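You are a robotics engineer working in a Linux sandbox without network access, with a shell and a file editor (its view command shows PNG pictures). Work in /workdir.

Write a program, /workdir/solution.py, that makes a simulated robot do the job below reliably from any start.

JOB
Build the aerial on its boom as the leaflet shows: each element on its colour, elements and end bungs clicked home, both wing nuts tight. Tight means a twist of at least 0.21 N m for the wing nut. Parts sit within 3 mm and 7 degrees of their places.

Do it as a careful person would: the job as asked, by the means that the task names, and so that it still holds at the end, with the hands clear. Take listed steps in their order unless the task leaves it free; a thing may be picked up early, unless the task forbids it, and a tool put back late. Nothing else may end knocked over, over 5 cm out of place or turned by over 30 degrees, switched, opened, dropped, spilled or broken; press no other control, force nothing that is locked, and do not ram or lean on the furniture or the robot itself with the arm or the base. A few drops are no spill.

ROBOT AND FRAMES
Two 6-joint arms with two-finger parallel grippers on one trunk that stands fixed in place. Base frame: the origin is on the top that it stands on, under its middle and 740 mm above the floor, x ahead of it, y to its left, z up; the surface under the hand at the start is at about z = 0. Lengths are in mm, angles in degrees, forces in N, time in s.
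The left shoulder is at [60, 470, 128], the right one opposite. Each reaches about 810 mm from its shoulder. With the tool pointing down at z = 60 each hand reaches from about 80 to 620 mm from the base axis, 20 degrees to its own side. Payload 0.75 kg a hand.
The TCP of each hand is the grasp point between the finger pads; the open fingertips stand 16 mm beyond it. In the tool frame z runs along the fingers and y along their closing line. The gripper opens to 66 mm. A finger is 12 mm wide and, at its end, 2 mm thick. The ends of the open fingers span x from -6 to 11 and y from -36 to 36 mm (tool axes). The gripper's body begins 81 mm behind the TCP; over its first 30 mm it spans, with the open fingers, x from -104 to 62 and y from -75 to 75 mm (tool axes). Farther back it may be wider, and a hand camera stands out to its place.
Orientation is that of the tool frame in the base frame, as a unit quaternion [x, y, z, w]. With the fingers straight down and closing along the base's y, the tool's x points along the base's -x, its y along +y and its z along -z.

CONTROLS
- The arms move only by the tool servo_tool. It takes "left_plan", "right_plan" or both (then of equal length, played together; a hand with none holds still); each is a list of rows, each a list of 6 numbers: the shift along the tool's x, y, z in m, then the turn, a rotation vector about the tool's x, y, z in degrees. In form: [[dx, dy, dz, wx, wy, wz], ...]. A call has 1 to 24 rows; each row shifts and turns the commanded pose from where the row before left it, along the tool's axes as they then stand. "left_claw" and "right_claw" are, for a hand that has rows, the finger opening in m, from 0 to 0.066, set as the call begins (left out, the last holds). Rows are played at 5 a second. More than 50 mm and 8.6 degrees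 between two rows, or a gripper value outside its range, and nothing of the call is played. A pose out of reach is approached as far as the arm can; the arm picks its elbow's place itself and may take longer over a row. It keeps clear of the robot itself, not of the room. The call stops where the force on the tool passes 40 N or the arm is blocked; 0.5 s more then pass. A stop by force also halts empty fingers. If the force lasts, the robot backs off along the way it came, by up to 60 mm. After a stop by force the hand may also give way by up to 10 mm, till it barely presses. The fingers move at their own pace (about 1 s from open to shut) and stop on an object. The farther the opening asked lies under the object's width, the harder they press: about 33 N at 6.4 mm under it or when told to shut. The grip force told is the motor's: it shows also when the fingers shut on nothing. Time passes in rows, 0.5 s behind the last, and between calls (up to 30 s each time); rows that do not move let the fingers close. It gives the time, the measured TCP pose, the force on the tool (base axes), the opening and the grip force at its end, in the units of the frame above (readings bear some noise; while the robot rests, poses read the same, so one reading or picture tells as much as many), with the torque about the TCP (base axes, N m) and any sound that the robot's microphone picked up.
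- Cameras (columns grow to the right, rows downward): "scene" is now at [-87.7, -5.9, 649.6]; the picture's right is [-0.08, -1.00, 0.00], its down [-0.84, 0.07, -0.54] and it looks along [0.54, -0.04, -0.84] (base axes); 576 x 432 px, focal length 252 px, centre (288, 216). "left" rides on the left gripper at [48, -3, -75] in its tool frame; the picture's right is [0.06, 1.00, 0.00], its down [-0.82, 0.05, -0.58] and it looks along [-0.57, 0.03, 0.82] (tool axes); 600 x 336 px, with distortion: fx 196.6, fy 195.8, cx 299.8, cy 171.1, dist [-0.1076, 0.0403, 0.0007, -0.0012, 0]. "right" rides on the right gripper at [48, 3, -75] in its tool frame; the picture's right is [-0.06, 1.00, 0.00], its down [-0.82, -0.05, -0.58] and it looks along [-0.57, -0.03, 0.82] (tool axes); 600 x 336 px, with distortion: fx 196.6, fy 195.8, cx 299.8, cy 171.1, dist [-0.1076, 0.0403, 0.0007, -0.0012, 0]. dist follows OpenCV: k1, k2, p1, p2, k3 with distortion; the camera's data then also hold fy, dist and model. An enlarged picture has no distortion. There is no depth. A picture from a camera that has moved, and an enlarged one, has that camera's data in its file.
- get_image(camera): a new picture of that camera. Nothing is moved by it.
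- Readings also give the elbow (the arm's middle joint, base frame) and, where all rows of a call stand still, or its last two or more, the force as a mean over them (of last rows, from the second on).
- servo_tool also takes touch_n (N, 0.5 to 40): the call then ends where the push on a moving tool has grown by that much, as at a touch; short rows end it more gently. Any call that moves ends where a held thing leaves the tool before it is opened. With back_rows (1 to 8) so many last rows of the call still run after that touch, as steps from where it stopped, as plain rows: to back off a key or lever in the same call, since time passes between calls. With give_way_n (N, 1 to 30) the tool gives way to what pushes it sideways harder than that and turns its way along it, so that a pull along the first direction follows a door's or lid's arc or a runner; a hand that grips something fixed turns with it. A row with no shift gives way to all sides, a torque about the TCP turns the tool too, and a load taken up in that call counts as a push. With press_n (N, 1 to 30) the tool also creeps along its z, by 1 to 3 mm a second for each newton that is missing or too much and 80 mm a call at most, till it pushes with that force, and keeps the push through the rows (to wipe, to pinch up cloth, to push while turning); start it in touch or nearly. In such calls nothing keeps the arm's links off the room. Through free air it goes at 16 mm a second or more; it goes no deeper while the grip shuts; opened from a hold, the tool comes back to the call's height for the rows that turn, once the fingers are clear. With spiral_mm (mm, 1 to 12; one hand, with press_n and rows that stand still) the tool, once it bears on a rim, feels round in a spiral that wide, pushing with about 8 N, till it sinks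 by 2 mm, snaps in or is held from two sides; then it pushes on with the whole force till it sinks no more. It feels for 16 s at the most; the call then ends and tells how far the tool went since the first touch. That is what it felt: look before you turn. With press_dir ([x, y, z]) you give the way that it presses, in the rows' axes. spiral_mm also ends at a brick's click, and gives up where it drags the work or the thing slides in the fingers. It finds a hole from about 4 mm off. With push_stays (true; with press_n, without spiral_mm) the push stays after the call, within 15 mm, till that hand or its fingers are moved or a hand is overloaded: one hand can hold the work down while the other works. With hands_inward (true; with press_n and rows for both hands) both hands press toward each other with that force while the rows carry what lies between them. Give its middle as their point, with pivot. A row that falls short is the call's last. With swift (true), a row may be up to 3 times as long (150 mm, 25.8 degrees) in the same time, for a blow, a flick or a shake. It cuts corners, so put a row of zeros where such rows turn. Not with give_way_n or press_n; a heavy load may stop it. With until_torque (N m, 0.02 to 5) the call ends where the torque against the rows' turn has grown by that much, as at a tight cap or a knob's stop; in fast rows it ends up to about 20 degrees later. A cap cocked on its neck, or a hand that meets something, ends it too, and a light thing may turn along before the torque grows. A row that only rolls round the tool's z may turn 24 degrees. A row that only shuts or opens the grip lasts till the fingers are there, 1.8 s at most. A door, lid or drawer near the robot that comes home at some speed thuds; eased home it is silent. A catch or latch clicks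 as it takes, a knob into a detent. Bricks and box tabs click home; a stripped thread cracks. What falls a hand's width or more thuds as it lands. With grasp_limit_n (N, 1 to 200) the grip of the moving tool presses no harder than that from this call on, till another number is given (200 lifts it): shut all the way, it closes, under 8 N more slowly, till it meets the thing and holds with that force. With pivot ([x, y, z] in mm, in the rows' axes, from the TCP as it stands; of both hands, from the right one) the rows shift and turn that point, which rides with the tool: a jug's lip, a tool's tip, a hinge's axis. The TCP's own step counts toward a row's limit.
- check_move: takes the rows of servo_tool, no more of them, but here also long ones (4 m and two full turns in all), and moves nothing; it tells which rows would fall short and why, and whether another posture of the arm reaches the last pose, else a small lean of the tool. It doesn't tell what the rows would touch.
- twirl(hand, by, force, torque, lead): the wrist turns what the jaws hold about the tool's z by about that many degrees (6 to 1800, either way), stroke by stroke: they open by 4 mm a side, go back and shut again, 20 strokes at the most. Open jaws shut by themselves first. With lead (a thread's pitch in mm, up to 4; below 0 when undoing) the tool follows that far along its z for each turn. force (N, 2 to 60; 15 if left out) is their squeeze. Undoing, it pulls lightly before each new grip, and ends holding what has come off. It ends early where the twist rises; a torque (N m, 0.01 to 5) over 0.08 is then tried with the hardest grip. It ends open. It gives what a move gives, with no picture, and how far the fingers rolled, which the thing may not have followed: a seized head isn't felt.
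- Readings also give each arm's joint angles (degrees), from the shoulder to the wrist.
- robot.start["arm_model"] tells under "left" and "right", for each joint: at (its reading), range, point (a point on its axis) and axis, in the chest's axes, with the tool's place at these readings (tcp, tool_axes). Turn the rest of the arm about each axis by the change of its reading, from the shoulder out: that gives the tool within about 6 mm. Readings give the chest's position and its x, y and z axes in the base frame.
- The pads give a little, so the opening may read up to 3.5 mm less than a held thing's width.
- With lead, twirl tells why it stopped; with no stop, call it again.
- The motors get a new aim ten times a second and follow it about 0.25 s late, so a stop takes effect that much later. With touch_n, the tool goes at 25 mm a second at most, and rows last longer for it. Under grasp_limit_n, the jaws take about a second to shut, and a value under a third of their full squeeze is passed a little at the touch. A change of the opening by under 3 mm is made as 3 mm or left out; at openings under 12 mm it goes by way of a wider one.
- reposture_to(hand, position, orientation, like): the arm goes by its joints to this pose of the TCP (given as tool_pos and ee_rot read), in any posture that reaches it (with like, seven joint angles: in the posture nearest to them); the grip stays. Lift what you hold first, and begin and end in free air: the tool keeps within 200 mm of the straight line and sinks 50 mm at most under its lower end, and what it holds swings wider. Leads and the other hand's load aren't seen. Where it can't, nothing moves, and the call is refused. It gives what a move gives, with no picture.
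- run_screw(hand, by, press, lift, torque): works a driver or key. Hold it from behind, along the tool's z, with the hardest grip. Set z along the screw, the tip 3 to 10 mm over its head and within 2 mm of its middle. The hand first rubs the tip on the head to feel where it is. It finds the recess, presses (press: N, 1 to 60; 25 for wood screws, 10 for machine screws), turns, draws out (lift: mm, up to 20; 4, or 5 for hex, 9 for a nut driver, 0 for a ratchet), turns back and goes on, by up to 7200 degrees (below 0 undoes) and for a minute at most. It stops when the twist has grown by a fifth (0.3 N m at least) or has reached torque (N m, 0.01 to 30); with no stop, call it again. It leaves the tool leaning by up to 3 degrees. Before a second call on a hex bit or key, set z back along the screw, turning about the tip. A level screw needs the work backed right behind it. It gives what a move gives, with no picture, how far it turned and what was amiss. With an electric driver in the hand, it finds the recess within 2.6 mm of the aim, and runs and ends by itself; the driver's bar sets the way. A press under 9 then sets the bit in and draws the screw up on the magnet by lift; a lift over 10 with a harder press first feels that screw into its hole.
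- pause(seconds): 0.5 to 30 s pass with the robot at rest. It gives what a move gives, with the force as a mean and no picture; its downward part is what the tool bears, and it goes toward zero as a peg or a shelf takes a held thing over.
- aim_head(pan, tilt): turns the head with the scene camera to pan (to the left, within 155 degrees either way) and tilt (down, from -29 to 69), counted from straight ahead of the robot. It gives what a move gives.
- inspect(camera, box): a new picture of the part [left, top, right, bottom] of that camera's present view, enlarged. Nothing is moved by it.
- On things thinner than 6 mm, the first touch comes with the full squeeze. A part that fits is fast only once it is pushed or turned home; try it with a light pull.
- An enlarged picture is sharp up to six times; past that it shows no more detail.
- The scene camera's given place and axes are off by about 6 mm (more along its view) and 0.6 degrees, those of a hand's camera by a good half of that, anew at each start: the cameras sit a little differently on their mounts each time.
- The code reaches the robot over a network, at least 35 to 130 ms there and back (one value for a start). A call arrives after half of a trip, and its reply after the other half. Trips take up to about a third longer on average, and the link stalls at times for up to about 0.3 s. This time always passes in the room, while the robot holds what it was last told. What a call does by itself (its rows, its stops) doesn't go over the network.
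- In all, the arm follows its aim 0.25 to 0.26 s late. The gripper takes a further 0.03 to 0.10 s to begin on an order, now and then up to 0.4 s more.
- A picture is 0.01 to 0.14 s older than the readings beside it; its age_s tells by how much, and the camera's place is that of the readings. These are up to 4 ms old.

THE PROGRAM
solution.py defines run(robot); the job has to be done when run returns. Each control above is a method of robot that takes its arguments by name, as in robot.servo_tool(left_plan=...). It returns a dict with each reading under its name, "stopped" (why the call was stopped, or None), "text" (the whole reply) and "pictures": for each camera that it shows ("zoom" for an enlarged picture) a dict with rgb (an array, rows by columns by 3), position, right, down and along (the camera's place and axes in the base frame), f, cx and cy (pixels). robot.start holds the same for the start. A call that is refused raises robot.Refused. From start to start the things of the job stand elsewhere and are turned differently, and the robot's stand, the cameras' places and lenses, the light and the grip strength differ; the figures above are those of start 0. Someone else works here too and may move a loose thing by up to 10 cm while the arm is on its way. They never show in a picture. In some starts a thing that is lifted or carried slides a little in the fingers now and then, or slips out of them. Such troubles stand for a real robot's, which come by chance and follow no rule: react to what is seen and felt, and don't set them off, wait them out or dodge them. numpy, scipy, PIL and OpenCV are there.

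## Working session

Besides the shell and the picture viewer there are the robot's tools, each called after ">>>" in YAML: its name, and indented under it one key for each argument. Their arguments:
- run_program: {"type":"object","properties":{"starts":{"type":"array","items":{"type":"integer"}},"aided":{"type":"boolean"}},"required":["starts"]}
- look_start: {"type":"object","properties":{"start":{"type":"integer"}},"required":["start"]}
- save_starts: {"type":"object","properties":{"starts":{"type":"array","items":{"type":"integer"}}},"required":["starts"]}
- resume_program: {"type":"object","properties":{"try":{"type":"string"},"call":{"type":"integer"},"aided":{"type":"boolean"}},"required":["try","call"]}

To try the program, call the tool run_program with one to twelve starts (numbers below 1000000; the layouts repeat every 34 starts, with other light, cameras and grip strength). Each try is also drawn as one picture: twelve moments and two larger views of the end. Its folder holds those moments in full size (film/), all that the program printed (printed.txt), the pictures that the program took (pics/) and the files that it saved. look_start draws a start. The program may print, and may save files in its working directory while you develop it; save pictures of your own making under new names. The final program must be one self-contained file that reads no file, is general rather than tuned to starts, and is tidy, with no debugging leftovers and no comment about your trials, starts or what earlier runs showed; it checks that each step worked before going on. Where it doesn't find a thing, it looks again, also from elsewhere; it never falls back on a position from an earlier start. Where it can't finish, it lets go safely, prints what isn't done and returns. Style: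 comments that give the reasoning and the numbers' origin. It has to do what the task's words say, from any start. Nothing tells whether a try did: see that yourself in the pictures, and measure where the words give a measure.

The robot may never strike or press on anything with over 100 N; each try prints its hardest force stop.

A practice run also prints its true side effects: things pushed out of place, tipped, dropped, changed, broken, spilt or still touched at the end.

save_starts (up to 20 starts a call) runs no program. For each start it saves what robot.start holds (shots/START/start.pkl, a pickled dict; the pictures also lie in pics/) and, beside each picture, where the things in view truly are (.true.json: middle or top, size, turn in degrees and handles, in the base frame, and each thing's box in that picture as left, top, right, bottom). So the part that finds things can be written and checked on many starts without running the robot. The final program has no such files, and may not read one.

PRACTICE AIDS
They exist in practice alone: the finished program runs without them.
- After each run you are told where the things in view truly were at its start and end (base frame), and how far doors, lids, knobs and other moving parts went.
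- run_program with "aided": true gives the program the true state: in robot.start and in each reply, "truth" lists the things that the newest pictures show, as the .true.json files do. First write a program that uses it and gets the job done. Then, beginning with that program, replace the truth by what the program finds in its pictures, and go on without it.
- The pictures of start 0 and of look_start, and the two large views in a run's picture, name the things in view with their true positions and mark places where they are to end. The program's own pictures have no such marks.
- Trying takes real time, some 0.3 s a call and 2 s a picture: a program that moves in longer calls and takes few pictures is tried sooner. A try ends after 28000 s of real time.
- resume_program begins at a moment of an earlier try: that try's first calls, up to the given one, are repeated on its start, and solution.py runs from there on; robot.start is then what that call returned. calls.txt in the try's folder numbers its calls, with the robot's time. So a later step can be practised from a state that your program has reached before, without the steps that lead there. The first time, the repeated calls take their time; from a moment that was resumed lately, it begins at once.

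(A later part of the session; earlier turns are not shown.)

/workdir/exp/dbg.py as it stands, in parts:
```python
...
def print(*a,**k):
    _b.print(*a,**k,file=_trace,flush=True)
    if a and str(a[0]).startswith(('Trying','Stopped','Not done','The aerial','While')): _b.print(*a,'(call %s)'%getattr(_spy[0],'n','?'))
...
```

```bash
cd /workdir; grep -B4 -A3 "passed its limit" runs/068_start127/log.txt | cut -c1-330; echo; grep -B7 -A6 "Trying again: out of reach" runs/068_start127/trace.txt | cut -c1-170; echo; grep -B6 -A3 "Trying again: something" runs/068_start128/trace.txt | cut -c1-170; echo;  grep -B22 -A1 "Trying again: the second bung does" runs/068_start30/trace.txt | cut -c1-190
```

```text
#1038 [2645] servo_tool {'right_plan': 6} t=1916 p=[ 400.2 -437.3   23.9] q=[-11.4   6.9   0.  131.5  48.1  41.7 -19.4] F=[-2.6  0.9 -0.4] T=[-0.1  -0.04 -0.06] w=24.0 g=0 | 
#1039 [2646] servo_tool {'right_plan': 4} t=1918 p=[ 404.9 -437.1   25.3] q=[-11.2   7.4   0.  130.4  47.6  42.2 -19.4] F=[ 0.4 -0.5  0.8] T=[0.07 0.04 0.09] w=24.0 g=0 | 
#1040 [2646] servo_tool {'right_plan': 4} t=1919 p=[ 405.  -435.9   26.9] q=[-10.9   7.    0.  130.5  47.8  42.  -19. ] F=[2.5 0.1 0.6] T=[0.03 0.09 0.1 ] w=24.0 g=0 | 
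#1041 [2647] servo_tool {'right_plan': 4} t=1920 p=[ 403.3 -436.    25.8] q=[-11.    7.    0.  130.8  47.7  41.9 -18.9] F=[ 0.9  0.  -0.9] T=[-0.04 -0.04 -0.04] w=24.0 g=0 | 
#1042 [2648] servo_tool {'right_claw': 0.0, 'right_plan': 7} t=1922 p=[ 403.4 -435.9   26.7] q=[-11.    6.9   0.  130.8  47.8  42.  -19.3] F=[ 0.87 -0.19  0.57] T=[0.03 0.07 0.07] w=10.6 g=1 STOP stopped in row 1 (right hand): the force on the tool passed its limit at 40 N (the readings are from after the stop); the commanded po
#1043 [2653] servo_tool {'right_plan': 12} t=1925 p=[ 401.2 -434.7   83.1] q=[-11.3  -1.    0.  127.1  40.6  51.3  -8.7] F=[-0.9  0.7 -1.4] T=[-0.06 -0.04 -0.03] w=9.0 g=1 | 
#1044 [2653] inspect {'camera': 'right', 'box': [110, 62, 460, 258]} | 
#1045 [2658] servo_tool {'right_plan': 13} t=1928 p=[ 413.2 -399.4   72. ] q=[ 11.9  -2.    0.  126.2  -1.7  37.4  18.3] F=[ 0.5  0.1 -0.7] T=[ 0.01  0.01 -0.02] w=9.0 g=1 | 

  stroke 159.0 False [-1.51 -0.4   0.  ] [ 2.33 -0.92  4.75  0.2  -0.04 -0.1 ]
[v260]  nut [0.74] [-71.7    1.52  74.92] yaw -54 [0.01 0.01]
  stroke 160.0 False [-1.57 -0.86  0.  ] [ 1.02 -0.3   4.38  0.12 -0.13  0.17]
[v261]  nut [0.75] [-71.18   1.87  74.95] yaw -56 [0.01 0.01]
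  stroke 160.0 False [-1.93 -1.22  0.  ] [ 0.48  1.27  3.47  0.68 -0.28  0.33]
[v262]  nut [0.76] [-71.92   1.81  76.76] yaw -54 [0.01 0.01]
  stroke 160.0 False [-1.87 -1.51  0.  ] [ 1.1  -0.32 12.44  0.69 -0.26  0.29]
Trying again: out of reach
STATE 1248 wall 3048 cpu 356 sim 2273
  fork left 0 0
[v263]  nut [0.7] [-69.81  -0.76  73.81] yaw -53 [-0.  0.]
  stroke 160.0 False [ 0.79 -1.5   0.  ] [-0.32  1.83 -3.44  0.07  0.06  0.02]
[v264]  nut [0.72] [-68.3    0.77  74.48] yaw 9 [ 0. -0.]
  stroke 159.0 False [-0.78 -1.5   0.  ] [-0.43  2.09 -0.9  -0.21 -0.45 -0.14]

  fork left 12 0
[v299]  nut [0.79] [-182.88   -1.12   53.14] yaw -89 [-0.  0.]
  stroke 160.0 False [ 1.14 -0.87  0.  ] [-0.77  1.11 -0.94 -0.14 -0.25 -0.03]
[v300]  nut [0.69] [-183.24    0.65   53.26] yaw 15 [0. 0.]
  stroke 159.0 False [-0.69 -0.86  0.  ] [-0.85  0.81 -2.14  0.2  -0.39 -0.31]
[v301]  nut [0.7] [-182.55    1.44   53.45] yaw 16 [0. 0.]
Trying again: something is in the way of the left hand
STATE 1418 wall 3401 cpu 353 sim 2502
  fork left 12 0
[v302]  nut [0.74] [-182.53    0.56   52.86] yaw 15 [-0.    0.01]

  push 7 [-0.07  8.4   1.4  -0.05 -0.02  0.22] [ 0.1   0.1  -0.    0.08 -0.08 -0.08] [-0.24 12.57 -1.11] [  0.1  -11.04   6.06] False
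  push 10 [ 0.13  8.3   1.4  -0.05 -0.02  0.22] [ 0.1   0.01  0.    0.16 -0.   -0.08] [-1.36 17.74 -1.15] [ -0.85 -15.79   2.21] False
  push 13 [ 0.33  8.29  1.51 -0.13 -0.1   0.06] [ 0.1  -0.09  0.01  0.25  0.07 -0.08] [-0.63 21.36 -0.02] [ -1.14 -19.45   2.1 ] False
[v77]  grip second bung 0.88 [ 0.    0.02  0.01 -0.01  0.07  0.03] 15.7
  aerial 0.82 [ 1.07 -0.14 -0.07] [0.02 0.01 0.03]
[v78]  boom 0.81 [ 1.07 -0.14 -0.09] [0.03 0.02 0.04]
  aerial 0.86 [-0.51  0.78  0.75] [-0.11  0.01  0.01]
[v79]  boom 0.87 [-0.59  0.78  0.85] [-0.17  0.01  0.  ]
  in 25 [ 0.4  -0.37  5.71] [ 0.5 -0.1  0.1]
  in 22 [0.68 1.26 1.57] [-1.8  2.4 -0.4]
  in 19 [ 0.04 -1.21  1.29] [-1.9  0.8 -0.3]
  aerial 0.86 [-0.37 -0.52  0.83] [-0.05  0.06  0.18]
[v80]  boom 0.89 [-0.5  -0.53  0.99] [-0.09  0.08  0.22]
  in 16 [-0.92  1.37 -0.95] [-1.2  1.9  0.1]
  in 13 [ 0.41 -0.41 -0.31] [-1.9  1.6 -0.8]
  in 10.5 [-0.66  0.4   0.72] [-2.2  2.8 -0.7]
  in 8 [1.7  0.46 0.38] [-0.7  1.4  0.2]
  push 4 [ 0.29  8.37  0.84 -0.27 -0.3  -0.26] [-0.1  0.2  0.  -0.   0.   0. ] [-2.29  9.13 -1.96] [-1.07 -7.19  3.79] False
  push 7 [ 0.2   8.39  1.11 -0.26  0.02 -0.25] [ 0.    0.2   0.1  -0.08  0.08  0.  ] [-2.15 14.32 -1.09] [ -1.56 -12.07   1.5 ] False
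  push 10 [ 0.3   8.29  1.01 -0.26  0.02 -0.25] [0.   0.21 0.11 0.08 0.08 0.  ] [-1.58 17.82 -0.19] [  0.84 -14.19   2.49] False
  push 13 [-0.    8.    1.   -0.35  0.1  -0.08] [ 0.1  -0.19  0.1   0.09  0.08  0.  ] [-0.08 20.1   0.46] [ -1.72 -20.04  -1.25] False
  push 16 [ 0.2   8.01  1.29 -0.42  0.18 -0.24] [ 0.1  -0.28  0.11  0.09  0.24 -0.16] [-2.12 26.43 -0.74] [ -1.77 -24.96  -1.11] False
Trying again: the second bung does not go home
[v81]  grip second bung 0.88 [ 0.05 -0.02 -0.09  0.02  0.   -0.05] 15.7
```

View /workdir/runs/068_start103/film.png

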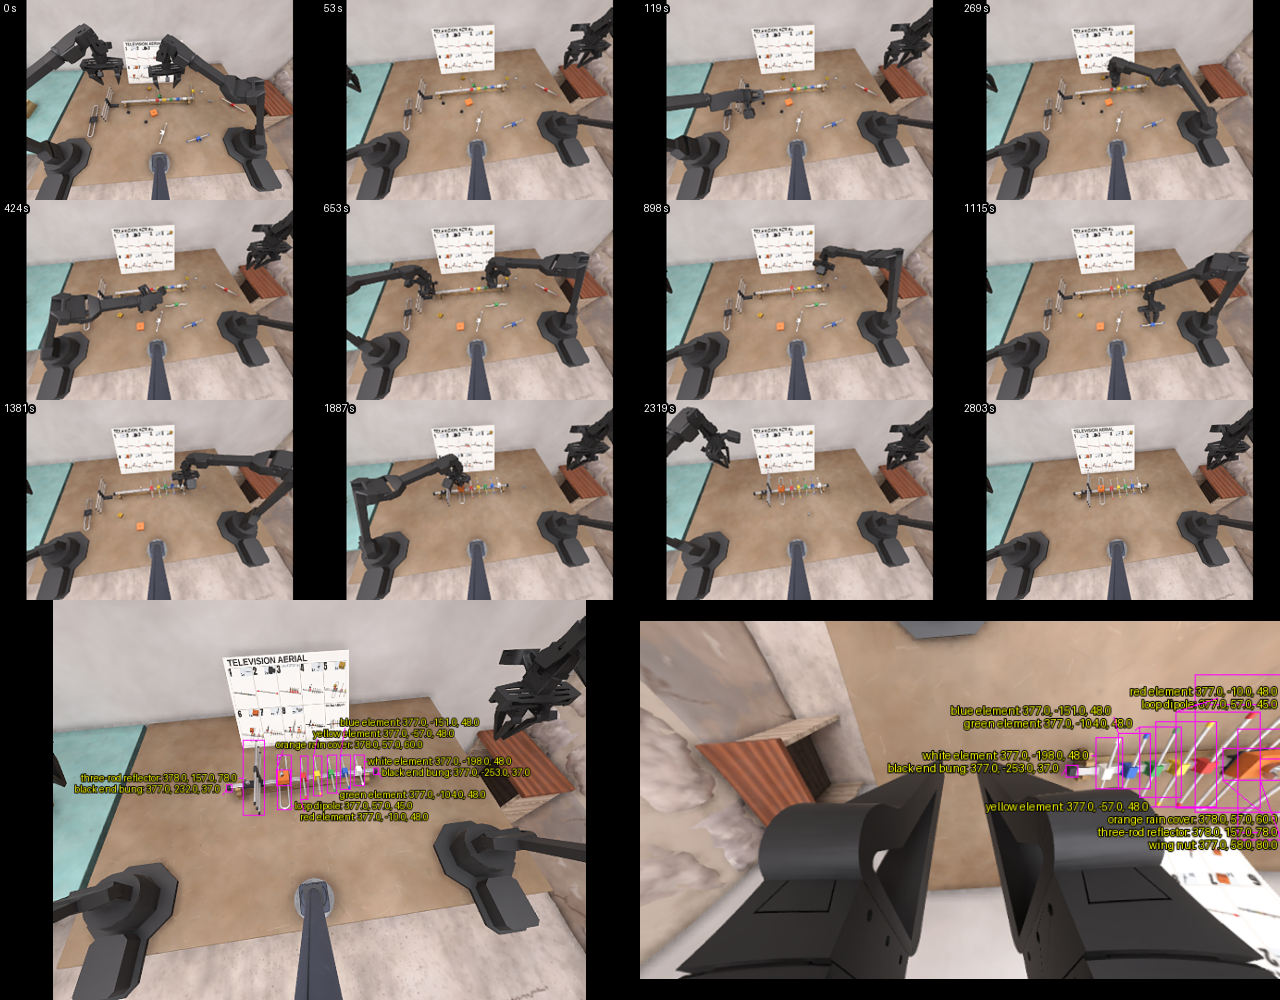

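```bash
cd /workdir; grep -B34 "Trying again: out of reach" runs/068_start127/trace.txt | head -28 | cut -c1-130; grep -E "^#(12[34][0-9]) " runs/068_start127/log.txt | head -17 | cut -c1-250
```

```text
STATE 1081 wall 2719 cpu 339 sim 1982
[v244]  slide 0.64 [-0.03  0.26 -0.18 -0.   -0.01 -0.04] 1.4
[v245]  on stud cover 0.93 [-0.28 -0.59 -0.5  -0.05 -0.01 -0.41]
[v246]  on stud reflector 0.6 [-1.3   0.31 -1.   -0.27  0.51 -0.17]
MOVE 1091 first nut right 0 mount [ 411. -410.    9.] mount
[v247]  spot first nut 0.65 [-0.47 -1.23  1.19 -0.06 -0.48 -0.34]
[v248]  spot first nut 0.63 [-0.21  0.06  0.21  0.34 -0.14  0.02]
  closed 12.4 13.6 [-0.59 -1.25  0.93 -0.08  0.24  0.06]
[v249]  grip first nut 0.63 [-0.55 -0.02  0.94  0.07 -0.02  0.17] 12.4
[v250]  grip first nut 0.68 [-0.46 -0.1   0.78  0.43 -0.32 -0.2 ] 12.4
  aerial 0.6 [ 0.24  0.23 -0.03] [-0.04  0.53  0.7 ]
[v251]  boom 0.63 [ 0.21  0.22 -0.08] [-0.03  0.61  0.79]
[v252]  stud 0.77 [ 0.34  0.4  -0.21]
[v253]  seat cover 0.96 [-0.35 -0.23  0.4  -0.13  0.5  -0.16]
  peck [0. 0.] [ 0.5  -0.7  -0.4  -0.64  0.54 -0.05] past entry 6.9 [-5.  -6.4 -1.5]
[v254]  grip first nut 0.71 [-0.11 -0.11 -0.07  1.01 -0.22  0.04] 12.4
  push [-0.56 -1.4  -0.4  -0.4   0.29  0.16] [ 5.22  6.72 16.1 ]
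  aerial 0.48 [ 2.5   0.26 -1.68] [0.21 0.41 0.52]
[v255]  boom 0.9 [ 2.5   0.14 -1.67] [0.2  0.41 0.32]
  fork right 0 0
[v256]  nut [0.66] [-68.45   0.22  77.42] yaw -90 [ 0. -0.]
  stroke 160.0 False [-0.26  0.53 -0.  ] [ 0.47 -0.25  1.85 -0.27  0.16 -0.08]
[v257]  nut [0.72] [-71.24   0.67  76.58] yaw -58 [0.01 0.01]
  stroke 160.0 False [-0.76  0.16 -0.  ] [ 1.24 -1.54  2.52 -0.59  0.18 -0.1 ]
[v258]  nut [0.72] [-70.83   0.8   76.15] yaw -58 [0.01 0.01]
  stroke 159.0 False [-0.87 -0.13  0.  ] [ 0.35 -1.08 -3.96 -0.43  0.17  0.05]
[v259]  nut [0.72] [-70.72   1.45  75.71] yaw -57 [0.01 0.01]
  stroke 159.0 False [-1.51 -0.4   0.  ] [ 2.33 -0.92  4.75  0.2  -0.04 -0.1 ]
#1230 [3011] servo_tool {'right_plan': 4} t=2242 p=[375.8  16.7 120.3] q=[ 56.4  54.7   0.   22.3   1.9 100.5 140.3] F=[-4.1 -5.5 -0.9] T=[ 0.11 -0.06  0.01] w=18.6 g=0 | 
#1231 [3012] inspect {'camera': 'right', 'box': [167, 60, 413, 198]} | 
#1232 [3015] servo_tool {'right_claw': 0.019, 'right_plan': 10} t=2245 p=[375.7  17.3 117.8] q=[ 56.4  55.4   0.   21.4   1.9 100.9 -65.8] F=[3.2 5.4 1.2] T=[-0.07  0.02  0.  ] w=18.6 g=0 | 
#1233 [3016] servo_tool {'right_plan': 4} t=2246 p=[375.9  19.4 122.6] q=[ 56.4  55.    0.   21.4   2.  100.5 -66.4] F=[-3.9 -6.  -1. ] T=[ 0.09 -0.05 -0.01] w=18.6 g=0 | 
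#1234 [3017] servo_tool {'right_plan': 4} t=2248 p=[375.2  20.8 117.9] q=[ 56.5  55.3   0.   21.8   2.4 100.  -66.4] F=[-0.9 -0.7  0.9] T=[-0.03  0.02  0.02] w=18.6 g=0 | 
#1235 [3018] servo_tool {'right_plan': 4} t=2249 p=[375.1  18.7 104.6] q=[ 56.5  55.8   0.   23.4   2.1  99.3 -66.1] F=[3.  4.9 1.2] T=[-0.07  0.1  -0.01] w=18.6 g=0 | 
#1236 [3019] servo_tool {'right_plan': 5} t=2251 p=[376.4  20.  126.2] q=[ 56.5  55.    0.   20.7   1.9 100.7 -66.3] F=[-1.9 -3.  -1.3] T=[-0.03 -0.03 -0.01] w=18.6 g=0 | 
#1237 [3020] servo_tool {'right_plan': 5} t=2252 p=[375.4  19.3 108.2] q=[ 56.5  55.6   0.   22.9   2.1  99.5 -66.3] F=[-2.9 -4.6 -2.7] T=[ 0.07 -0.08  0.05] w=18.6 g=0 | 
#1238 [3021] servo_tool {'right_plan': 4} t=2254 p=[375.7  19.8 113.6] q=[ 56.5  55.7   0.   21.8   2.1 100.1 -66.3] F=[1.8 3.  0. ] T=[-0.01  0.05  0.  ] w=18.6 g=0 | 
#1239 [3022] servo_tool {'right_plan': 6} t=2256 p=[374.7  19.2  93.1] q=[ 56.5  53.5   0.   30.1   2.2  94.5 -66.4] F=[ 1.5  2.1 -1.9] T=[ 0.01 -0.05  0.  ] w=18.6 g=0 | 
#1240 [3024] servo_tool {'right_plan': 4} t=2257 p=[375.   17.4  96.6] q=[ 56.5  52.3   0.   31.6   1.8  93.7 -66.3] F=[4.9 6.9 0.9] T=[-0.1   0.01  0.01] w=18.6 g=0 | 
#1241 [3025] servo_tool {'right_plan': 4} t=2259 p=[373.4  18.4  97.4] q=[ 56.5  52.2   0.   31.7   2.3  93.8 -65.8] F=[ 0.3  0.  -1.1] T=[0.03 0.02 0.02] w=18.6 g=0 | 
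#1242 [3035] servo_tool {'until_torque': 0.12, 'right_plan': 24} t=2264 p=[376.1  16.6  99.8] q=[ 56.3  52.    0.   31.6   2.1  93.8 120.5] F=[5.5 5.  2.9] T=[-0.14  0.09  0.08] w=18.8 g=0 | 
#1243 [3041] servo_tool {'until_torque': 0.12, 'right_plan': 6} t=2266 p=[374.7  17.9 110. ] q=[ 56.4  51.6   0.   30.5   2.3  94.6 159.7] F=[-3.6 -5.5 -2. ] T=[ 0.08 -0.05  0.  ] w=18.6 g=0 | 
#1244 [3044] servo_tool {'right_plan': 4} t=2267 p=[374.3  18.5 106.9] q=[ 56.4  51.7   0.   30.9   2.3  94.2 140.1] F=[-3.8 -4.4 -1.5] T=[ 0.06 -0.11  0.06] w=18.6 g=0 | 
#1245 [3045] pause {'seconds': 0.5} | 
#1246 [3046] pause {'seconds': 0.5} | 
```

```bash
cd /workdir; cat > /tmp/h.py <<'E'
import glob,re,numpy as np
for f in sorted(glob.glob('runs/06[68]*/trace.txt')):
    out=[]; cur=None
    for l in open(f):
        l=re.sub(r'\[v\d+\]','',l).strip()
        if l.startswith('fork'): cur=[l[5:],[],[]]; out.append(cur)
        elif l.startswith('stroke'):
            g=re.findall(r'\[(.*?)\]',l)[1].split(); cur[1].append(float(g[2]))
        elif l.startswith('twist'): cur[2].append(float(l.split()[2]))
    print(f.split('/')[1],' | '.join('%s n=%d zmax %.1f tw %.2f'%(c[0],len(c[1]),max(c[1],default=0),max(c[2],default=0)) for c in out))
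E
python3 /tmp/h.py
```

```text
066_start102 right 0 0 n=13 zmax 1.8 tw 0.41 | left 12 0 n=12 zmax 6.3 tw 0.43
066_start103 
066_start104 left 0 0 n=12 zmax 2.3 tw 0.43 | left 12 0 n=12 zmax 1.9 tw 0.44
066_start107 left 0 0 n=12 zmax 0.8 tw 0.40 | left 12 0 n=12 zmax 1.9 tw 0.42
066_start108 right 0 0 n=12 zmax 2.5 tw 0.40 | left 12 0 n=12 zmax 3.0 tw 0.40
066_start110 left 0 0 n=12 zmax 0.6 tw 0.43 | left 12 0 n=12 zmax 1.4 tw 0.41
066_start111 left 0 0 n=12 zmax 1.1 tw 0.42 | left 12 0 n=12 zmax 1.8 tw 0.44
066_start116 right 0 0 n=12 zmax 3.3 tw 0.42 | left 12 0 n=12 zmax 1.0 tw 0.42
066_start124 left 0 0 n=13 zmax 1.4 tw 0.43 | left 12 0 n=12 zmax 1.4 tw 0.43
066_start22 left 0 0 n=12 zmax 2.7 tw 0.42 | left 12 0 n=12 zmax 3.9 tw 0.42
066_start29 left 0 0 n=13 zmax 1.4 tw 0.43 | left 12 0 n=12 zmax 1.9 tw 0.44
066_start30 
068_start103 left 0 0 n=12 zmax 0.6 tw 0.41 | left 12 0 n=12 zmax 1.5 tw 0.42
068_start122 left 0 0 n=12 zmax 1.2 tw 0.44 | left 12 0 n=12 zmax 2.5 tw 0.40
068_start123 right 0 0 n=13 zmax 2.6 tw 0.41 | left 12 0 n=12 zmax 2.4 tw 0.41
068_start125 right 0 0 n=13 zmax 2.0 tw 0.41 | left 12 0 n=12 zmax 0.7 tw 0.42
068_start126 left 0 0 n=12 zmax 1.1 tw 0.41 | left 12 0 n=12 zmax 2.2 tw 0.43
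068_start127 right 0 0 n=7 zmax 12.4 tw 0.00 | left 0 0 n=6 zmax 3.6 tw 0.41 | left 12 0 n=12 zmax 0.9 tw 0.40
068_start128 right 0 0 n=13 zmax 1.1 tw 0.43 | left 12 0 n=2 zmax -0.9 tw 0.00 | left 12 0 n=10 zmax 0.3 tw 0.42
068_start129 left 0 0 n=13 zmax 0.8 tw 0.41 | left 12 0 n=12 zmax 1.7 tw 0.43
068_start130 right 0 0 n=12 zmax 3.5 tw 0.45 | left 12 0 n=12 zmax 1.4 tw 0.43
068_start132 right 0 0 n=12 zmax 1.3 tw 0.41 | left 12 0 n=12 zmax 1.2 tw 0.45
068_start133 left 0 0 n=13 zmax 3.4 tw 0.41 | left 12 0 n=12 zmax 1.6 tw 0.45
068_start30 right 0 0 n=12 zmax 0.5 tw 0.41 | left 12 0 n=12 zmax 4.6 tw 0.41
```

```bash
cd /workdir; cat > /tmp/h.py <<'E'
import glob,re,numpy as np
def arr(s): return np.array(s.split(),float)
rows=[]
for f in sorted(glob.glob('runs/06[68]*/trace.txt')):
    cur=None; out=[]
    for l in open(f):
        l=re.sub(r'\[v\d+\]','',l).strip()
        if l.startswith('in 25'): cur=[]; out.append(cur)
        elif l.startswith('push') and l.count('[')==4 and cur is not None:
            g=[arr(x) for x in re.findall(r'\[(.*?)\]',l)]; cur.append((g[0][0],abs(g[0][1]),g[0][2],abs(g[2][1]),l.endswith('True')))
    s=''
    for c in out:
        if not c: s+=' | none'; continue
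        s+=' | %s x%.1f z%.1f F%.0f'%('OK' if c[-1][4] else 'no',c[0][0],c[0][2],max(k[3] for k in c))+('' if c[-1][4] else ' y%.1f'%c[-1][1])
    print(f.split('/')[1],s)
E
python3 /tmp/h.py; grep -A22 "Trying again: the second bung does" runs/068_start30/trace.txt | cut -c1-150 | tail -21;  grep -A42 "Trying again: the second bung does" runs/068_start30/trace.txt | cut -c1-150 | tail -18
```

```text
066_start102  | OK x0.1 z-0.0 F20 | OK x-0.6 z1.3 F24
066_start103  | OK x0.6 z0.5 F22 | OK x-0.1 z-0.0 F20
066_start104  | OK x0.4 z0.2 F23 | OK x-0.5 z0.2 F27
066_start107  | OK x0.2 z2.5 F25 | no x0.2 z0.7 F25 y8.5 | OK x-0.5 z1.4 F21
066_start108  | OK x0.3 z0.0 F20 | OK x0.2 z0.9 F29
066_start110  | OK x0.2 z0.1 F22 | OK x0.9 z1.0 F29
066_start111  | OK x-0.8 z0.8 F21 | OK x0.1 z1.0 F22
066_start116  | OK x0.6 z0.5 F26 | OK x0.2 z0.6 F31
066_start124  | OK x-0.7 z1.2 F22 | OK x-0.8 z-0.2 F20
066_start22  | no x1.1 z1.6 F23 y7.9 | OK x-0.3 z0.0 F17 | OK x0.5 z0.2 F26
066_start29  | OK x0.2 z0.3 F17 | OK x-0.3 z-0.2 F30
066_start30 
068_start103  | OK x0.4 z-0.5 F21 | OK x-0.9 z0.1 F23
068_start122  | OK x-0.1 z-0.1 F21 | OK x-0.0 z0.4 F20
068_start123  | no x0.2 z0.7 F21 y8.6 | OK x-0.2 z0.4 F21 | OK x0.1 z1.1 F21
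068_start125  | OK x0.7 z0.4 F19 | OK x0.3 z0.2 F22
068_start126  | OK x-0.3 z-0.6 F24 | OK x0.2 z0.7 F17
068_start127  | OK x0.8 z0.4 F19 | OK x0.4 z0.3 F19
068_start128  | OK x0.5 z0.3 F21 | no x1.2 z0.9 F23 y8.9 | no x0.6 z1.3 F23 y9.2 | OK x0.1 z-1.4 F20
068_start129  | OK x-0.2 z0.3 F19 | OK x-1.5 z-1.9 F18
068_start130  | OK x0.4 z0.6 F28 | OK x-0.2 z1.1 F29
068_start132  | OK x0.4 z0.3 F21 | no x-0.3 z1.8 F21 y8.5 | OK x0.9 z1.7 F20
068_start133  | OK x0.1 z0.5 F25 | OK x-0.2 z1.5 F18
068_start30  | OK x-0.1 z-0.2 F19 | no x-0.2 z0.5 F26 y8.4 | no x-0.2 z0.6 F21 y8.3 | no x0.3 z0.8 F26 y8.0 | no x0.1 z2.0 F22 y8.1 | no x0.3 z1.1 F21 y8.5 | OK x-0.7 z-0.4 F21
[v82]  grip second bung 0.91 [-0.14  0.03  0.34  0.01  0.1   0.01] 15.7
[v83]  spot second bung 0.9 [ 1.64 -0.18 -0.22  0.38 -0.09  2.74]
STATE 347 wall 1102 cpu 125 sim 699
[v84]  slide 0.8 [ 0.09 -1.73 -0.13 -0.01 -0.    0.04] 1.9
MOVE 356 second bung left 0 mount [262. 190.   8.] mount
[v85]  spot second bung 0.89 [ 0.   -0.21 -0.1   0.18 -0.1  -0.  ]
[v86]  spot second bung 0.88 [-0.01  0.32  0.44 -0.1  -0.03 -0.01]
  closed 15.7 17 [ 0.34  0.47  0.87 -0.09 -0.12  0.02]
[v87]  grip second bung 0.89 [-1.05  0.06  1.38 -0.01  0.09  0.07] 15.7
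[v88]  grip second bung 0.84 [ 0.1   0.04 -0.13 -0.06 -0.51  0.08] 15.7
  aerial 0.81 [ 1.06 -0.1  -0.06] [-0.02 -0.02  0.19]
[v89]  boom 0.8 [ 1.07 -0.08 -0.09] [-0.02 -0.02  0.22]
  aerial 0.87 [-0.1  -0.35  0.58] [-0.12  0.02  0.1 ]
[v90]  boom 0.87 [-0.2  -0.36  0.68] [-0.18  0.03  0.12]
  in 25 [-0.06  1.66 -1.25] [-1.7  2.3 -0.1]
  in 22 [ 1.01 -0.58  0.84] [ 0.3 -1.1  1. ]
  in 19 [-0.68  0.92 -0.9 ] [-1.3  2.7 -0.2]
  aerial 0.85 [-0.38 -0.31  0.82] [-0.11  0.02  0.14]
[v91]  boom 0.86 [-0.48 -0.32  0.96] [-0.17  0.04  0.18]
  in 16 [ 0.94 -1.11  1.42] [ 1.1 -1.1  0.4]
  in 13 [-0.69  0.67 -0.58] [ 0.1  0.4 -0.4]
  push 4 [ 0.1   8.75  1.96 -0.22 -0.07 -0.22] [0. 0. 0. 0. 0. 0.] [-2.89 10.74 -1.94] [-1.46 -6.37  5.14] False
  push 7 [ 0.4   8.65  2.06 -0.22 -0.07 -0.22] [ 0.1 -0.1 -0.   0.  -0.   0. ] [-2.82 14.86 -0.86] [ -2.25 -11.09   2.  ] False
  push 10 [ 0.5   8.45  2.26 -0.22 -0.07 -0.22] [-0.1  -0.4  -0.1  -0.08  0.08 -0.16] [-3.01 18.56 -1.23] [ -3.49 -16.32   2.27] False
  push 13 [ 0.59  8.06  2.43 -0.38  0.09 -0.05] [ 0.1  -0.49  0.01 -0.07  0.25 -0.24] [-2.34 22.07 -0.59] [ -2.74 -21.39   0.42] False
[v92]  grip second bung 0.85 [-0.    0.03  0.07 -0.02 -0.01  0.08] 15.7
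  aerial 0.81 [ 0.88  0.17 -0.07] [ 0.01 -0.    0.03]
[v93]  boom 0.81 [ 0.88  0.16 -0.06] [ 0.02 -0.    0.04]
  aerial 0.84 [-0.74  0.84  0.88] [-0.11 -0.01  0.  ]
[v94]  boom 0.85 [-0.79  0.83  0.97] [-0.17 -0.    0.01]
  in 25 [0.27 1.22 5.6 ] [0.3 0.8 0.1]
  in 22 [-0.55 -0.89  0.15] [-1.1  1.  -0.1]
  in 19 [ 1.21 -0.31  0.17] [ 0.8 -1.2  1.3]
  aerial 0.86 [-0.18  0.72  0.82] [-0.04  0.06  0.1 ]
[v95]  boom 0.87 [-0.29  0.71  0.95] [-0.06  0.08  0.11]
  in 16 [-0.86  0.68  2.24] [-0.4  0.3  0.4]
  in 13 [ 1.02 -0.99 -2.52] [ 0.9 -2.4  0.5]
  in 10.5 [-0.08  2.01 -1.54] [ 0.   0.6 -0.7]
  in 8 [0.3  0.62 1.02] [-0.1  2.7 -0.9]
```

```bash
cd /workdir; ls; wc -l src/*.py; diff -rq src /tmp/src_068; cat tools/final.py | head -60
```

```text
__pycache__
exp
pics
runs
shots
solution.py
src
start0
tools
    25 src/00_head.py
    54 src/10_frames.py
   119 src/20_shape.py
   294 src/30_parts.py
   248 src/40_view.py
   286 src/50_arm.py
   246 src/60_plan.py
   221 src/65_survey.py
   309 src/70_bench.py
   378 src/80_fit.py
   174 src/85_nuts.py
   328 src/90_job.py
  2682 total
import glob,re
out=[]
for f in sorted(glob.glob('/workdir/src/*.py')):
    for l in open(f):
        if l.rstrip().endswith('#DBG'): continue
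        out.append(l.replace('#REAL ',''))
open('/workdir/solution.py','w').write(''.join(out))
print(len(out),'lines')
```

```bash
cd /workdir; cat src/70_bench.py
```

```text
# ---------------------------------------------------------------------------------------------
# The bench: what lies where, and how a hand looks at, takes and carries it
# ---------------------------------------------------------------------------------------------

SEEN = 0.38             # a hand's pictures bear out over 0.45 of a part's edges where it is


def leverage(offset):
    """Turns a small step of a body at one point into its step at a point `offset` from there."""
    lever = np.eye(6)
    lever[:3, 3:] = -np.radians(np.cross(np.eye(3), offset))
    return lever


def local_spread(pose, deviations):
    """Six deviations along and about a pose's own axes, as a covariance in base axes."""
    axes = np.kron(np.eye(2), pose[:3, :3])
    return axes @ np.diag(np.square(deviations)) @ axes.T


def locate_held(view, part, pose):
    """The fingers centre and square a part, but it may slide or swing between them, and a wing
    nut may rock and spin too. The wider search is made only if the narrower one leaves doubt."""
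    tips, rock = view.tool @ shift(*FINGERTIPS - 5 * Z), max(1.5, part.kind.roll / 2)
    spread = local_spread(view.tool, (3, 1, 3, rock, 4, rock))
    fit = refine([view], part.shape, pose, pose, spread, (20, 10, 5, 3))
    slight = [angle * Y for angle in (0, 6, -6, 12, -12, 20, -20)]
    wide = [angle * Y for angle in range(-80, 81, 10)]
    if part.kind.roll:
        slight += [12 * X, -12 * X] + [angle * Z for angle in (12, -12, 24, -24)]
        wide += itertools.product((-12, 0, 12), (-20, 0, 20), (-45, -30, -15, 15, 30, 45))
    for swings, reach in ((slight, 9), (wide, 22)):
        other = locate([view], part.shape, [tips @ turn(*swing) @ inv(tips) @ pose
                                            for swing in swings], (1.5, reach), spread, keep=6)
        if beats(other, fit, 0.05 + apart(pose, other.pose)[1] / 300):
            fit = other
        distance, angle = apart(pose, fit.pose)
        if fit.support > 0.6 and distance < 3 and angle < 4:
            break
    return fit


class Bench:
    def __init__(self, robot):
        self.robot, self.things = robot, all_things()
        self.arms, self.head = [Arm(robot, side) for side in ("left", "right")], Head(robot)
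        self.parts = [thing for thing in self.things.values() if thing.home]
        self.boom, self.cradle = self.things["boom"], self.things["cradle"]
        self.stand = joined([(self.boom.shape, np.eye(4)), (self.cradle.shape, np.eye(4))])
        self.calibrated = False

    def obstacles(self, *but, **options):
        but += tuple(arm.held for arm in self.arms)
        return Obstacles([thing for thing in self.things.values() if thing not in but], **options)

    def on_top(self, tip):
        """The topmost part on the stud with this tip, which can be taken off unless it is a nut."""
        stack = [part for part in self.parts
                 if part.on_stud and part.seat is not None and part.home.tip == tip]
        return [part for part in stack[-1:] if "nut" not in part.name]

    def other(self, arm):
        return self.arms[arm is self.arms[0]]

    # --- moving about ---

    def way_to(self, arm, goal, margins=(18, 10, 4), opening=0):
        """Joint angles that go up, over and down to `goal`, no higher than they must: what slips
        then falls less. Near the leaflet, the turning is done nearer to the robot."""
        obstacles, start = self.obstacles(), arm.pose
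        opening = max(arm.opening, opening)

        def over(pose, height):
            """The pose at a height, drawn toward the shoulder if it is out of reach there."""
            inward = (arm.shoulder - pose)[:3, 3] * (1, 1, 0)
            for share in np.arange(0, 0.3, 0.02):
                via = raised(shift(*share * inward) @ pose, max(0, height - pose[2, 3]))
                if leeway(arm.joints_for(via)) > -2:
                    break
            return via

        def free(path, margin):
            if leeway(np.array(path)).min() < -4:
                return False
            halfway = [(a + b) / 2 for a, b in zip(path, path[1:])]
            for tool in map(arm.pose_at, path + halfway):
                if not (obstacles.arm_clear(arm, tool, opening, margin, margin, strict=False)
                        and (arm.held is None
                             or obstacles.clear(arm.held.shape, tool @ arm.grip, margin, margin))):
                    return False
            return True

        for margin, back, height in itertools.product(margins, (0, 70, 140), range(60, 341, 35)):
            stops = [over(pose, height) for pose in (start, shift(-back) @ start,
                                                     shift(-back) @ goal, goal)]
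            ends = arm.joints_for(np.array(stops))
            if np.isfinite(ends).all():
                across = [ends[0]] + [joints for a, b in zip(ends, ends[1:]) if (a != b).any()
                                      for joints in arm.sweep(a, b)]
                rise, fall = arm.line(start, stops[0]), arm.line(stops[-1], goal)
                if free(across, margin) and free(rise[1:] + [ends[0]], 0.5) and free(fall, 0.5):
                    return rise + across[1:] + fall
        return None

    def travel(self, arm, goal, **options):
        path = self.way_to(arm, goal, opening=options.get("opening", 0))
        if path is None:
            raise Trouble("no clear way for the %s hand" % arm.side)
        arm.run_path(path, **options)

    def park(self, arm):
        """Out of the other arm's way and of the scene camera's view."""
        parked = shift(250, 470 * arm.sign, 300) @ DOWN
        if apart(arm.pose, parked)[0] > 40:
            self.travel(arm, parked)

    def call_on(self, arm):
        self.park(self.other(arm))
        arm.note(self.robot.pause(seconds=0.5))

    # --- looking with a hand ---

    def hide_behind(self, view, arm, *but):
        """Tells a view what may stand in front of the things it is to find."""
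        view.blockers = [(Shape(finger_solids(arm.opening)), view.tool, 1.5)]
        for thing in self.things.values():
            pose = view.tool @ arm.grip if thing is arm.held else thing.pose
            if thing not in but and pose is not None:
                distance = thing.shape.distance(carry(inv(pose), [view.eye, view.tool[:3, 3]]))
                if distance.min() < 150:
                    view.blockers.append((thing.shape, pose, 1.5 if thing.seat is None else 0.5))

    def calibrate(self, arm):
        """Finds the arm's errors from views of the boom, which stays the frame of reference.

        One wrist joint is usually off by 3 to 5 degrees and the shoulder by up to 10 mm; once
        these are known, the readings hold to about 1 mm and 0.3 degrees."""
        stiffness = np.diag(1 / np.square([1, 1, 1, 3, 3, 3,            # the joints' zeros
                                           9, 9, 4, .4, .4, .1,         # the shoulder's frame
                                           1, 1, 1, .3, .3, .3]))       # the tool's frame
        stand = self.stand

        def rates(joints):
            pose = arm.pose_at(joints)
            return np.array([gap(pose, arm.pose_at(joints, arm.errors + 0.01 * step)) / 0.01
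                             for step in np.eye(18)]).T

        def measure(view, search):
            """The tool's true pose as this view tells it, and the weight of that."""
            view.tool = arm.pose_at(view.joints)
            view.frame = view.tool @ arm.mount
            self.hide_behind(view, arm, self.boom, self.cradle)
            about = shift(*view.tool[:3, 3])
            if search:
                fit = locate([view], stand, [about @ turn(z=yaw) @ inv(about) @ self.boom.pose
                                             for yaw in np.arange(-6, 6.1, 1.5)],
                             20, (10, 10, 10, 3, 3, 3))
            else:
                fit = refine([view], stand, self.boom.pose, self.boom.pose, (4, 4, 4, 1, 1, 1))
            if not search: debug_view(view, [(stand, fit.pose)], 'calib %.2f' % fit.support) #DBG
            lever = leverage(carry(fit.pose, stand.middle) - about[:3, 3])
            scatter = np.linalg.inv(lever.T @ fit.weight @ lever + 1e-6 * np.eye(6))
            weight = np.linalg.inv(scatter + np.diag([.4, .4, .4, .15, .15, .15]) ** 2)
            return (view.joints, self.boom.pose @ inv(fit.pose) @ view.tool,
                    weight * (fit.support > 0.4))

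        def solve(sightings):
            for round_ in range(6):
                normal, pull = stiffness.copy(), -stiffness @ arm.errors
                for joints, tool, weight in sightings:
                    miss, rate = gap(arm.pose_at(joints), tool), rates(joints)
                    weight = weight / (1 + (round_ > 0) * miss @ weight @ miss / 15)
                    normal += rate.T @ weight @ rate
                    pull += rate.T @ weight @ miss
                arm.errors = arm.errors + np.linalg.solve(normal, pull)

        self.call_on(arm)
        obstacles, stations = self.obstacles(), []
        for x, yaw, lean in itertools.product(range(-220, 221, 55), range(0, 360, 45),
                                              (0, 35, -35)):
            tool = self.boom.pose @ shift(x, 0, BOOM_TOP) @ turn(z=yaw) @ DOWN @ turn(y=lean)
            tool = tool @ shift(-15, 0, -85)
            joints = arm.joints_for(tool)
            if leeway(joints) > 8 and obstacles.arm_clear(arm, tool, 66, 25, 70):
                stations.append((tool, rates(joints) / np.array([[1, 1, 1, .3, .3, .3]]).T))
        known, views, sightings = stiffness.copy(), [], []
        for count in range(7):
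            # Each next station is the one that tells most about what is still unknown.
            stations.sort(key=lambda s: -np.linalg.slogdet(known + s[1].T @ s[1])[1])
            for tool, rate in stations:
                path = self.way_to(arm, tool, margins=(22,))
                if path is not None:
                    break
            else:
                raise Trouble("the %s hand can't get over the boom" % arm.side)
            known += rate.T @ rate
            arm.run_path(path)
            if count == 0:
                arm.calibrate_mount()
            views.append(arm.picture([130, 10, 470, 200]))
            sightings.append(measure(views[-1], True))
            solve(sightings)
        sightings = [measure(view, False) for view in views]
        solve(sightings)
        print('calib', arm.side, arm.errors, [gap(arm.pose_at(j), t).round(1) for j, t, w in sightings], [bool(w.any()) for j,t,w in sightings]) #DBG
        if sum(weight.any() for _, _, weight in sightings) < 4:
            raise Trouble("the %s hand can't make out the boom" % arm.side)

    def spot(self, arm, part, reach=12.0):
        """Finds a part on the table in this hand's picture and keeps its pose, or gives False."""
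        low, high = np.maximum(part.shape.low, -45), np.minimum(part.shape.high, 90)
        view = arm.picture_of(carry(part.pose, box(*zip(low - reach, high + reach))))
        self.hide_behind(view, arm, part)
        fit = locate([view], part.shape, [part.pose], reach, part.spread)
        if fit.support < 0.6:
            other = recognise(view, part, carry(part.pose, part.kind.core.mean(0)), reach)
            fit = other if beats(other, fit, 0.2) else fit
        debug_view(view, [(part.shape, fit.pose)], 'spot %s %.2f' % (part.name, fit.support)); print('  spot', part.name, round(fit.support, 2), gap(part.pose, part.kind.nearest(fit.pose, part.pose))) #DBG
        if fit.support > SEEN:
            part.pose = part.kind.nearest(fit.pose, part.pose)
        return fit.support > SEEN

    def check_grip(self, arm):
        """Finds the held part in the fingers; False if it can't be made out. In a shadow, chance
        edges behind it may fit as well as it does, so a wide swing has to show more clearly."""
        part = arm.held
        if arm.empty:
            raise Trouble("the %s has slipped out" % part.name)
        view = arm.picture_of(carry(arm.pose, box(70, 70, (-25, 45))))
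        self.hide_behind(view, arm, part)
        fit = locate_held(view, part, view.tool @ arm.grip)
        debug_view(view, [(part.shape, fit.pose)], 'grip %s %.2f' % (part.name, fit.support)); print('  grip', part.name, round(fit.support, 2), gap(arm.grip, inv(view.tool) @ fit.pose), arm.opening) #DBG
        seen = fit.support > (SEEN if apart(view.tool @ arm.grip, fit.pose)[1] < 15 else 0.5)
        if seen:
            arm.grip = inv(view.tool) @ fit.pose
        return seen

    # --- taking and putting down ---

    def take(self, move, part):
        arm, hold = move.arm, move.hold
        part.pose, way = move.taken, hold.tool
        part.tries[arm, id(hold)] += 1
        self.call_on(arm)
        self.travel(arm, part.pose @ way @ shift(z=-LOOK_BACK), opening=hold.width + PLAY)
        for back in (20, 0):
            if not self.spot(arm, part, 18 if back else 4):
                part.lose(mirage=True)
                raise Trouble("the %s is not where it was" % part.name)
            moved, turned = apart(move.taken, part.pose)
            if moved > 25 or turned > 12 + part.kind.roll:
                raise Trouble("the %s lies otherwise than it seemed" % part.name)
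            goal = raised(part.pose @ way, headroom(part.pose @ way, arm.opening)) @ shift(z=-back)
            arm.move(goal, 8.0)
            arm.settle(goal, 1.5 if back else 0.8, 3.0 if back else 1.0)
        arm.open_to(hold.width - 4 if move.drag else 0)
        print('  closed', arm.opening, hold.width, gap(goal, arm.pose)) #DBG
        if not hold.width - 5 < arm.opening < hold.width + 3:
            arm.open_to(hold.width + PLAY)
            arm.draw_back(LOOK_BACK)
            raise Trouble("the fingers missed the %s" % part.name)
        arm.held, arm.grip, arm.width = part, inv(way), arm.opening

    def lift(self, arm):
        tool, part, obstacles = arm.pose, arm.held, self.obstacles()
        way = obstacles.way_out(arm, tool, arm.width, obstacles.ways_out(part))
        if way is None:
            self.let_go(arm)
            raise Trouble("the %s is hemmed in" % part.name)
        arm.run_path([arm.joints_for(motion @ tool) for motion in way])
        part.tries.clear()
        part.mirages, part.fallen = [], False
        self.check_grip(arm)

    def drag(self, arm, way):
        """Slowly, so that the hand keeps its height. A part that slips out on the way has still
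        come part of it."""
        tool, part, start = arm.pose, arm.held, arm.held.pose
        stops = [tool] + [motion @ tool for motion in way]
        arm.follow([joints for pair in zip(stops, stops[1:]) for joints in arm.line(*pair, 2.0)])
        print('  dragged', gap(stops[-1], arm.pose), arm.opening, arm.reply['stopped']) #DBG
        arm.relieve()
        self.let_go(arm)
        if not self.spot(arm, part, 18):
            part.lose()
        elif apart(start, part.pose)[0] > 4:
            part.tries.clear()

    def let_go(self, arm, back=LOOK_BACK):
        part, arm.held = arm.held, None
        part.pose = arm.pose @ arm.grip
        arm.open_to(arm.opening + 10)
        arm.draw_back(back)

    def put_down(self, arm, place):
        part = arm.held
        self.travel(arm, raised(place, 45) @ inv(arm.grip))
        self.check_grip(arm)
        tool = place @ inv(arm.grip)
        tool = raised(tool, max(1.0, headroom(tool, arm.opening + 10)))
        if not self.obstacles().arm_clear(arm, tool, arm.opening + 10, 0.5, strict=False):
            raise Trouble("the %s can't be put down as it is held" % part.name)
        arm.move(tool, 8.0)
        arm.settle(tool, 2.0, 1.2, strict=False)
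        self.let_go(arm)
        part.pose = place
        self.spot(arm, part)
```

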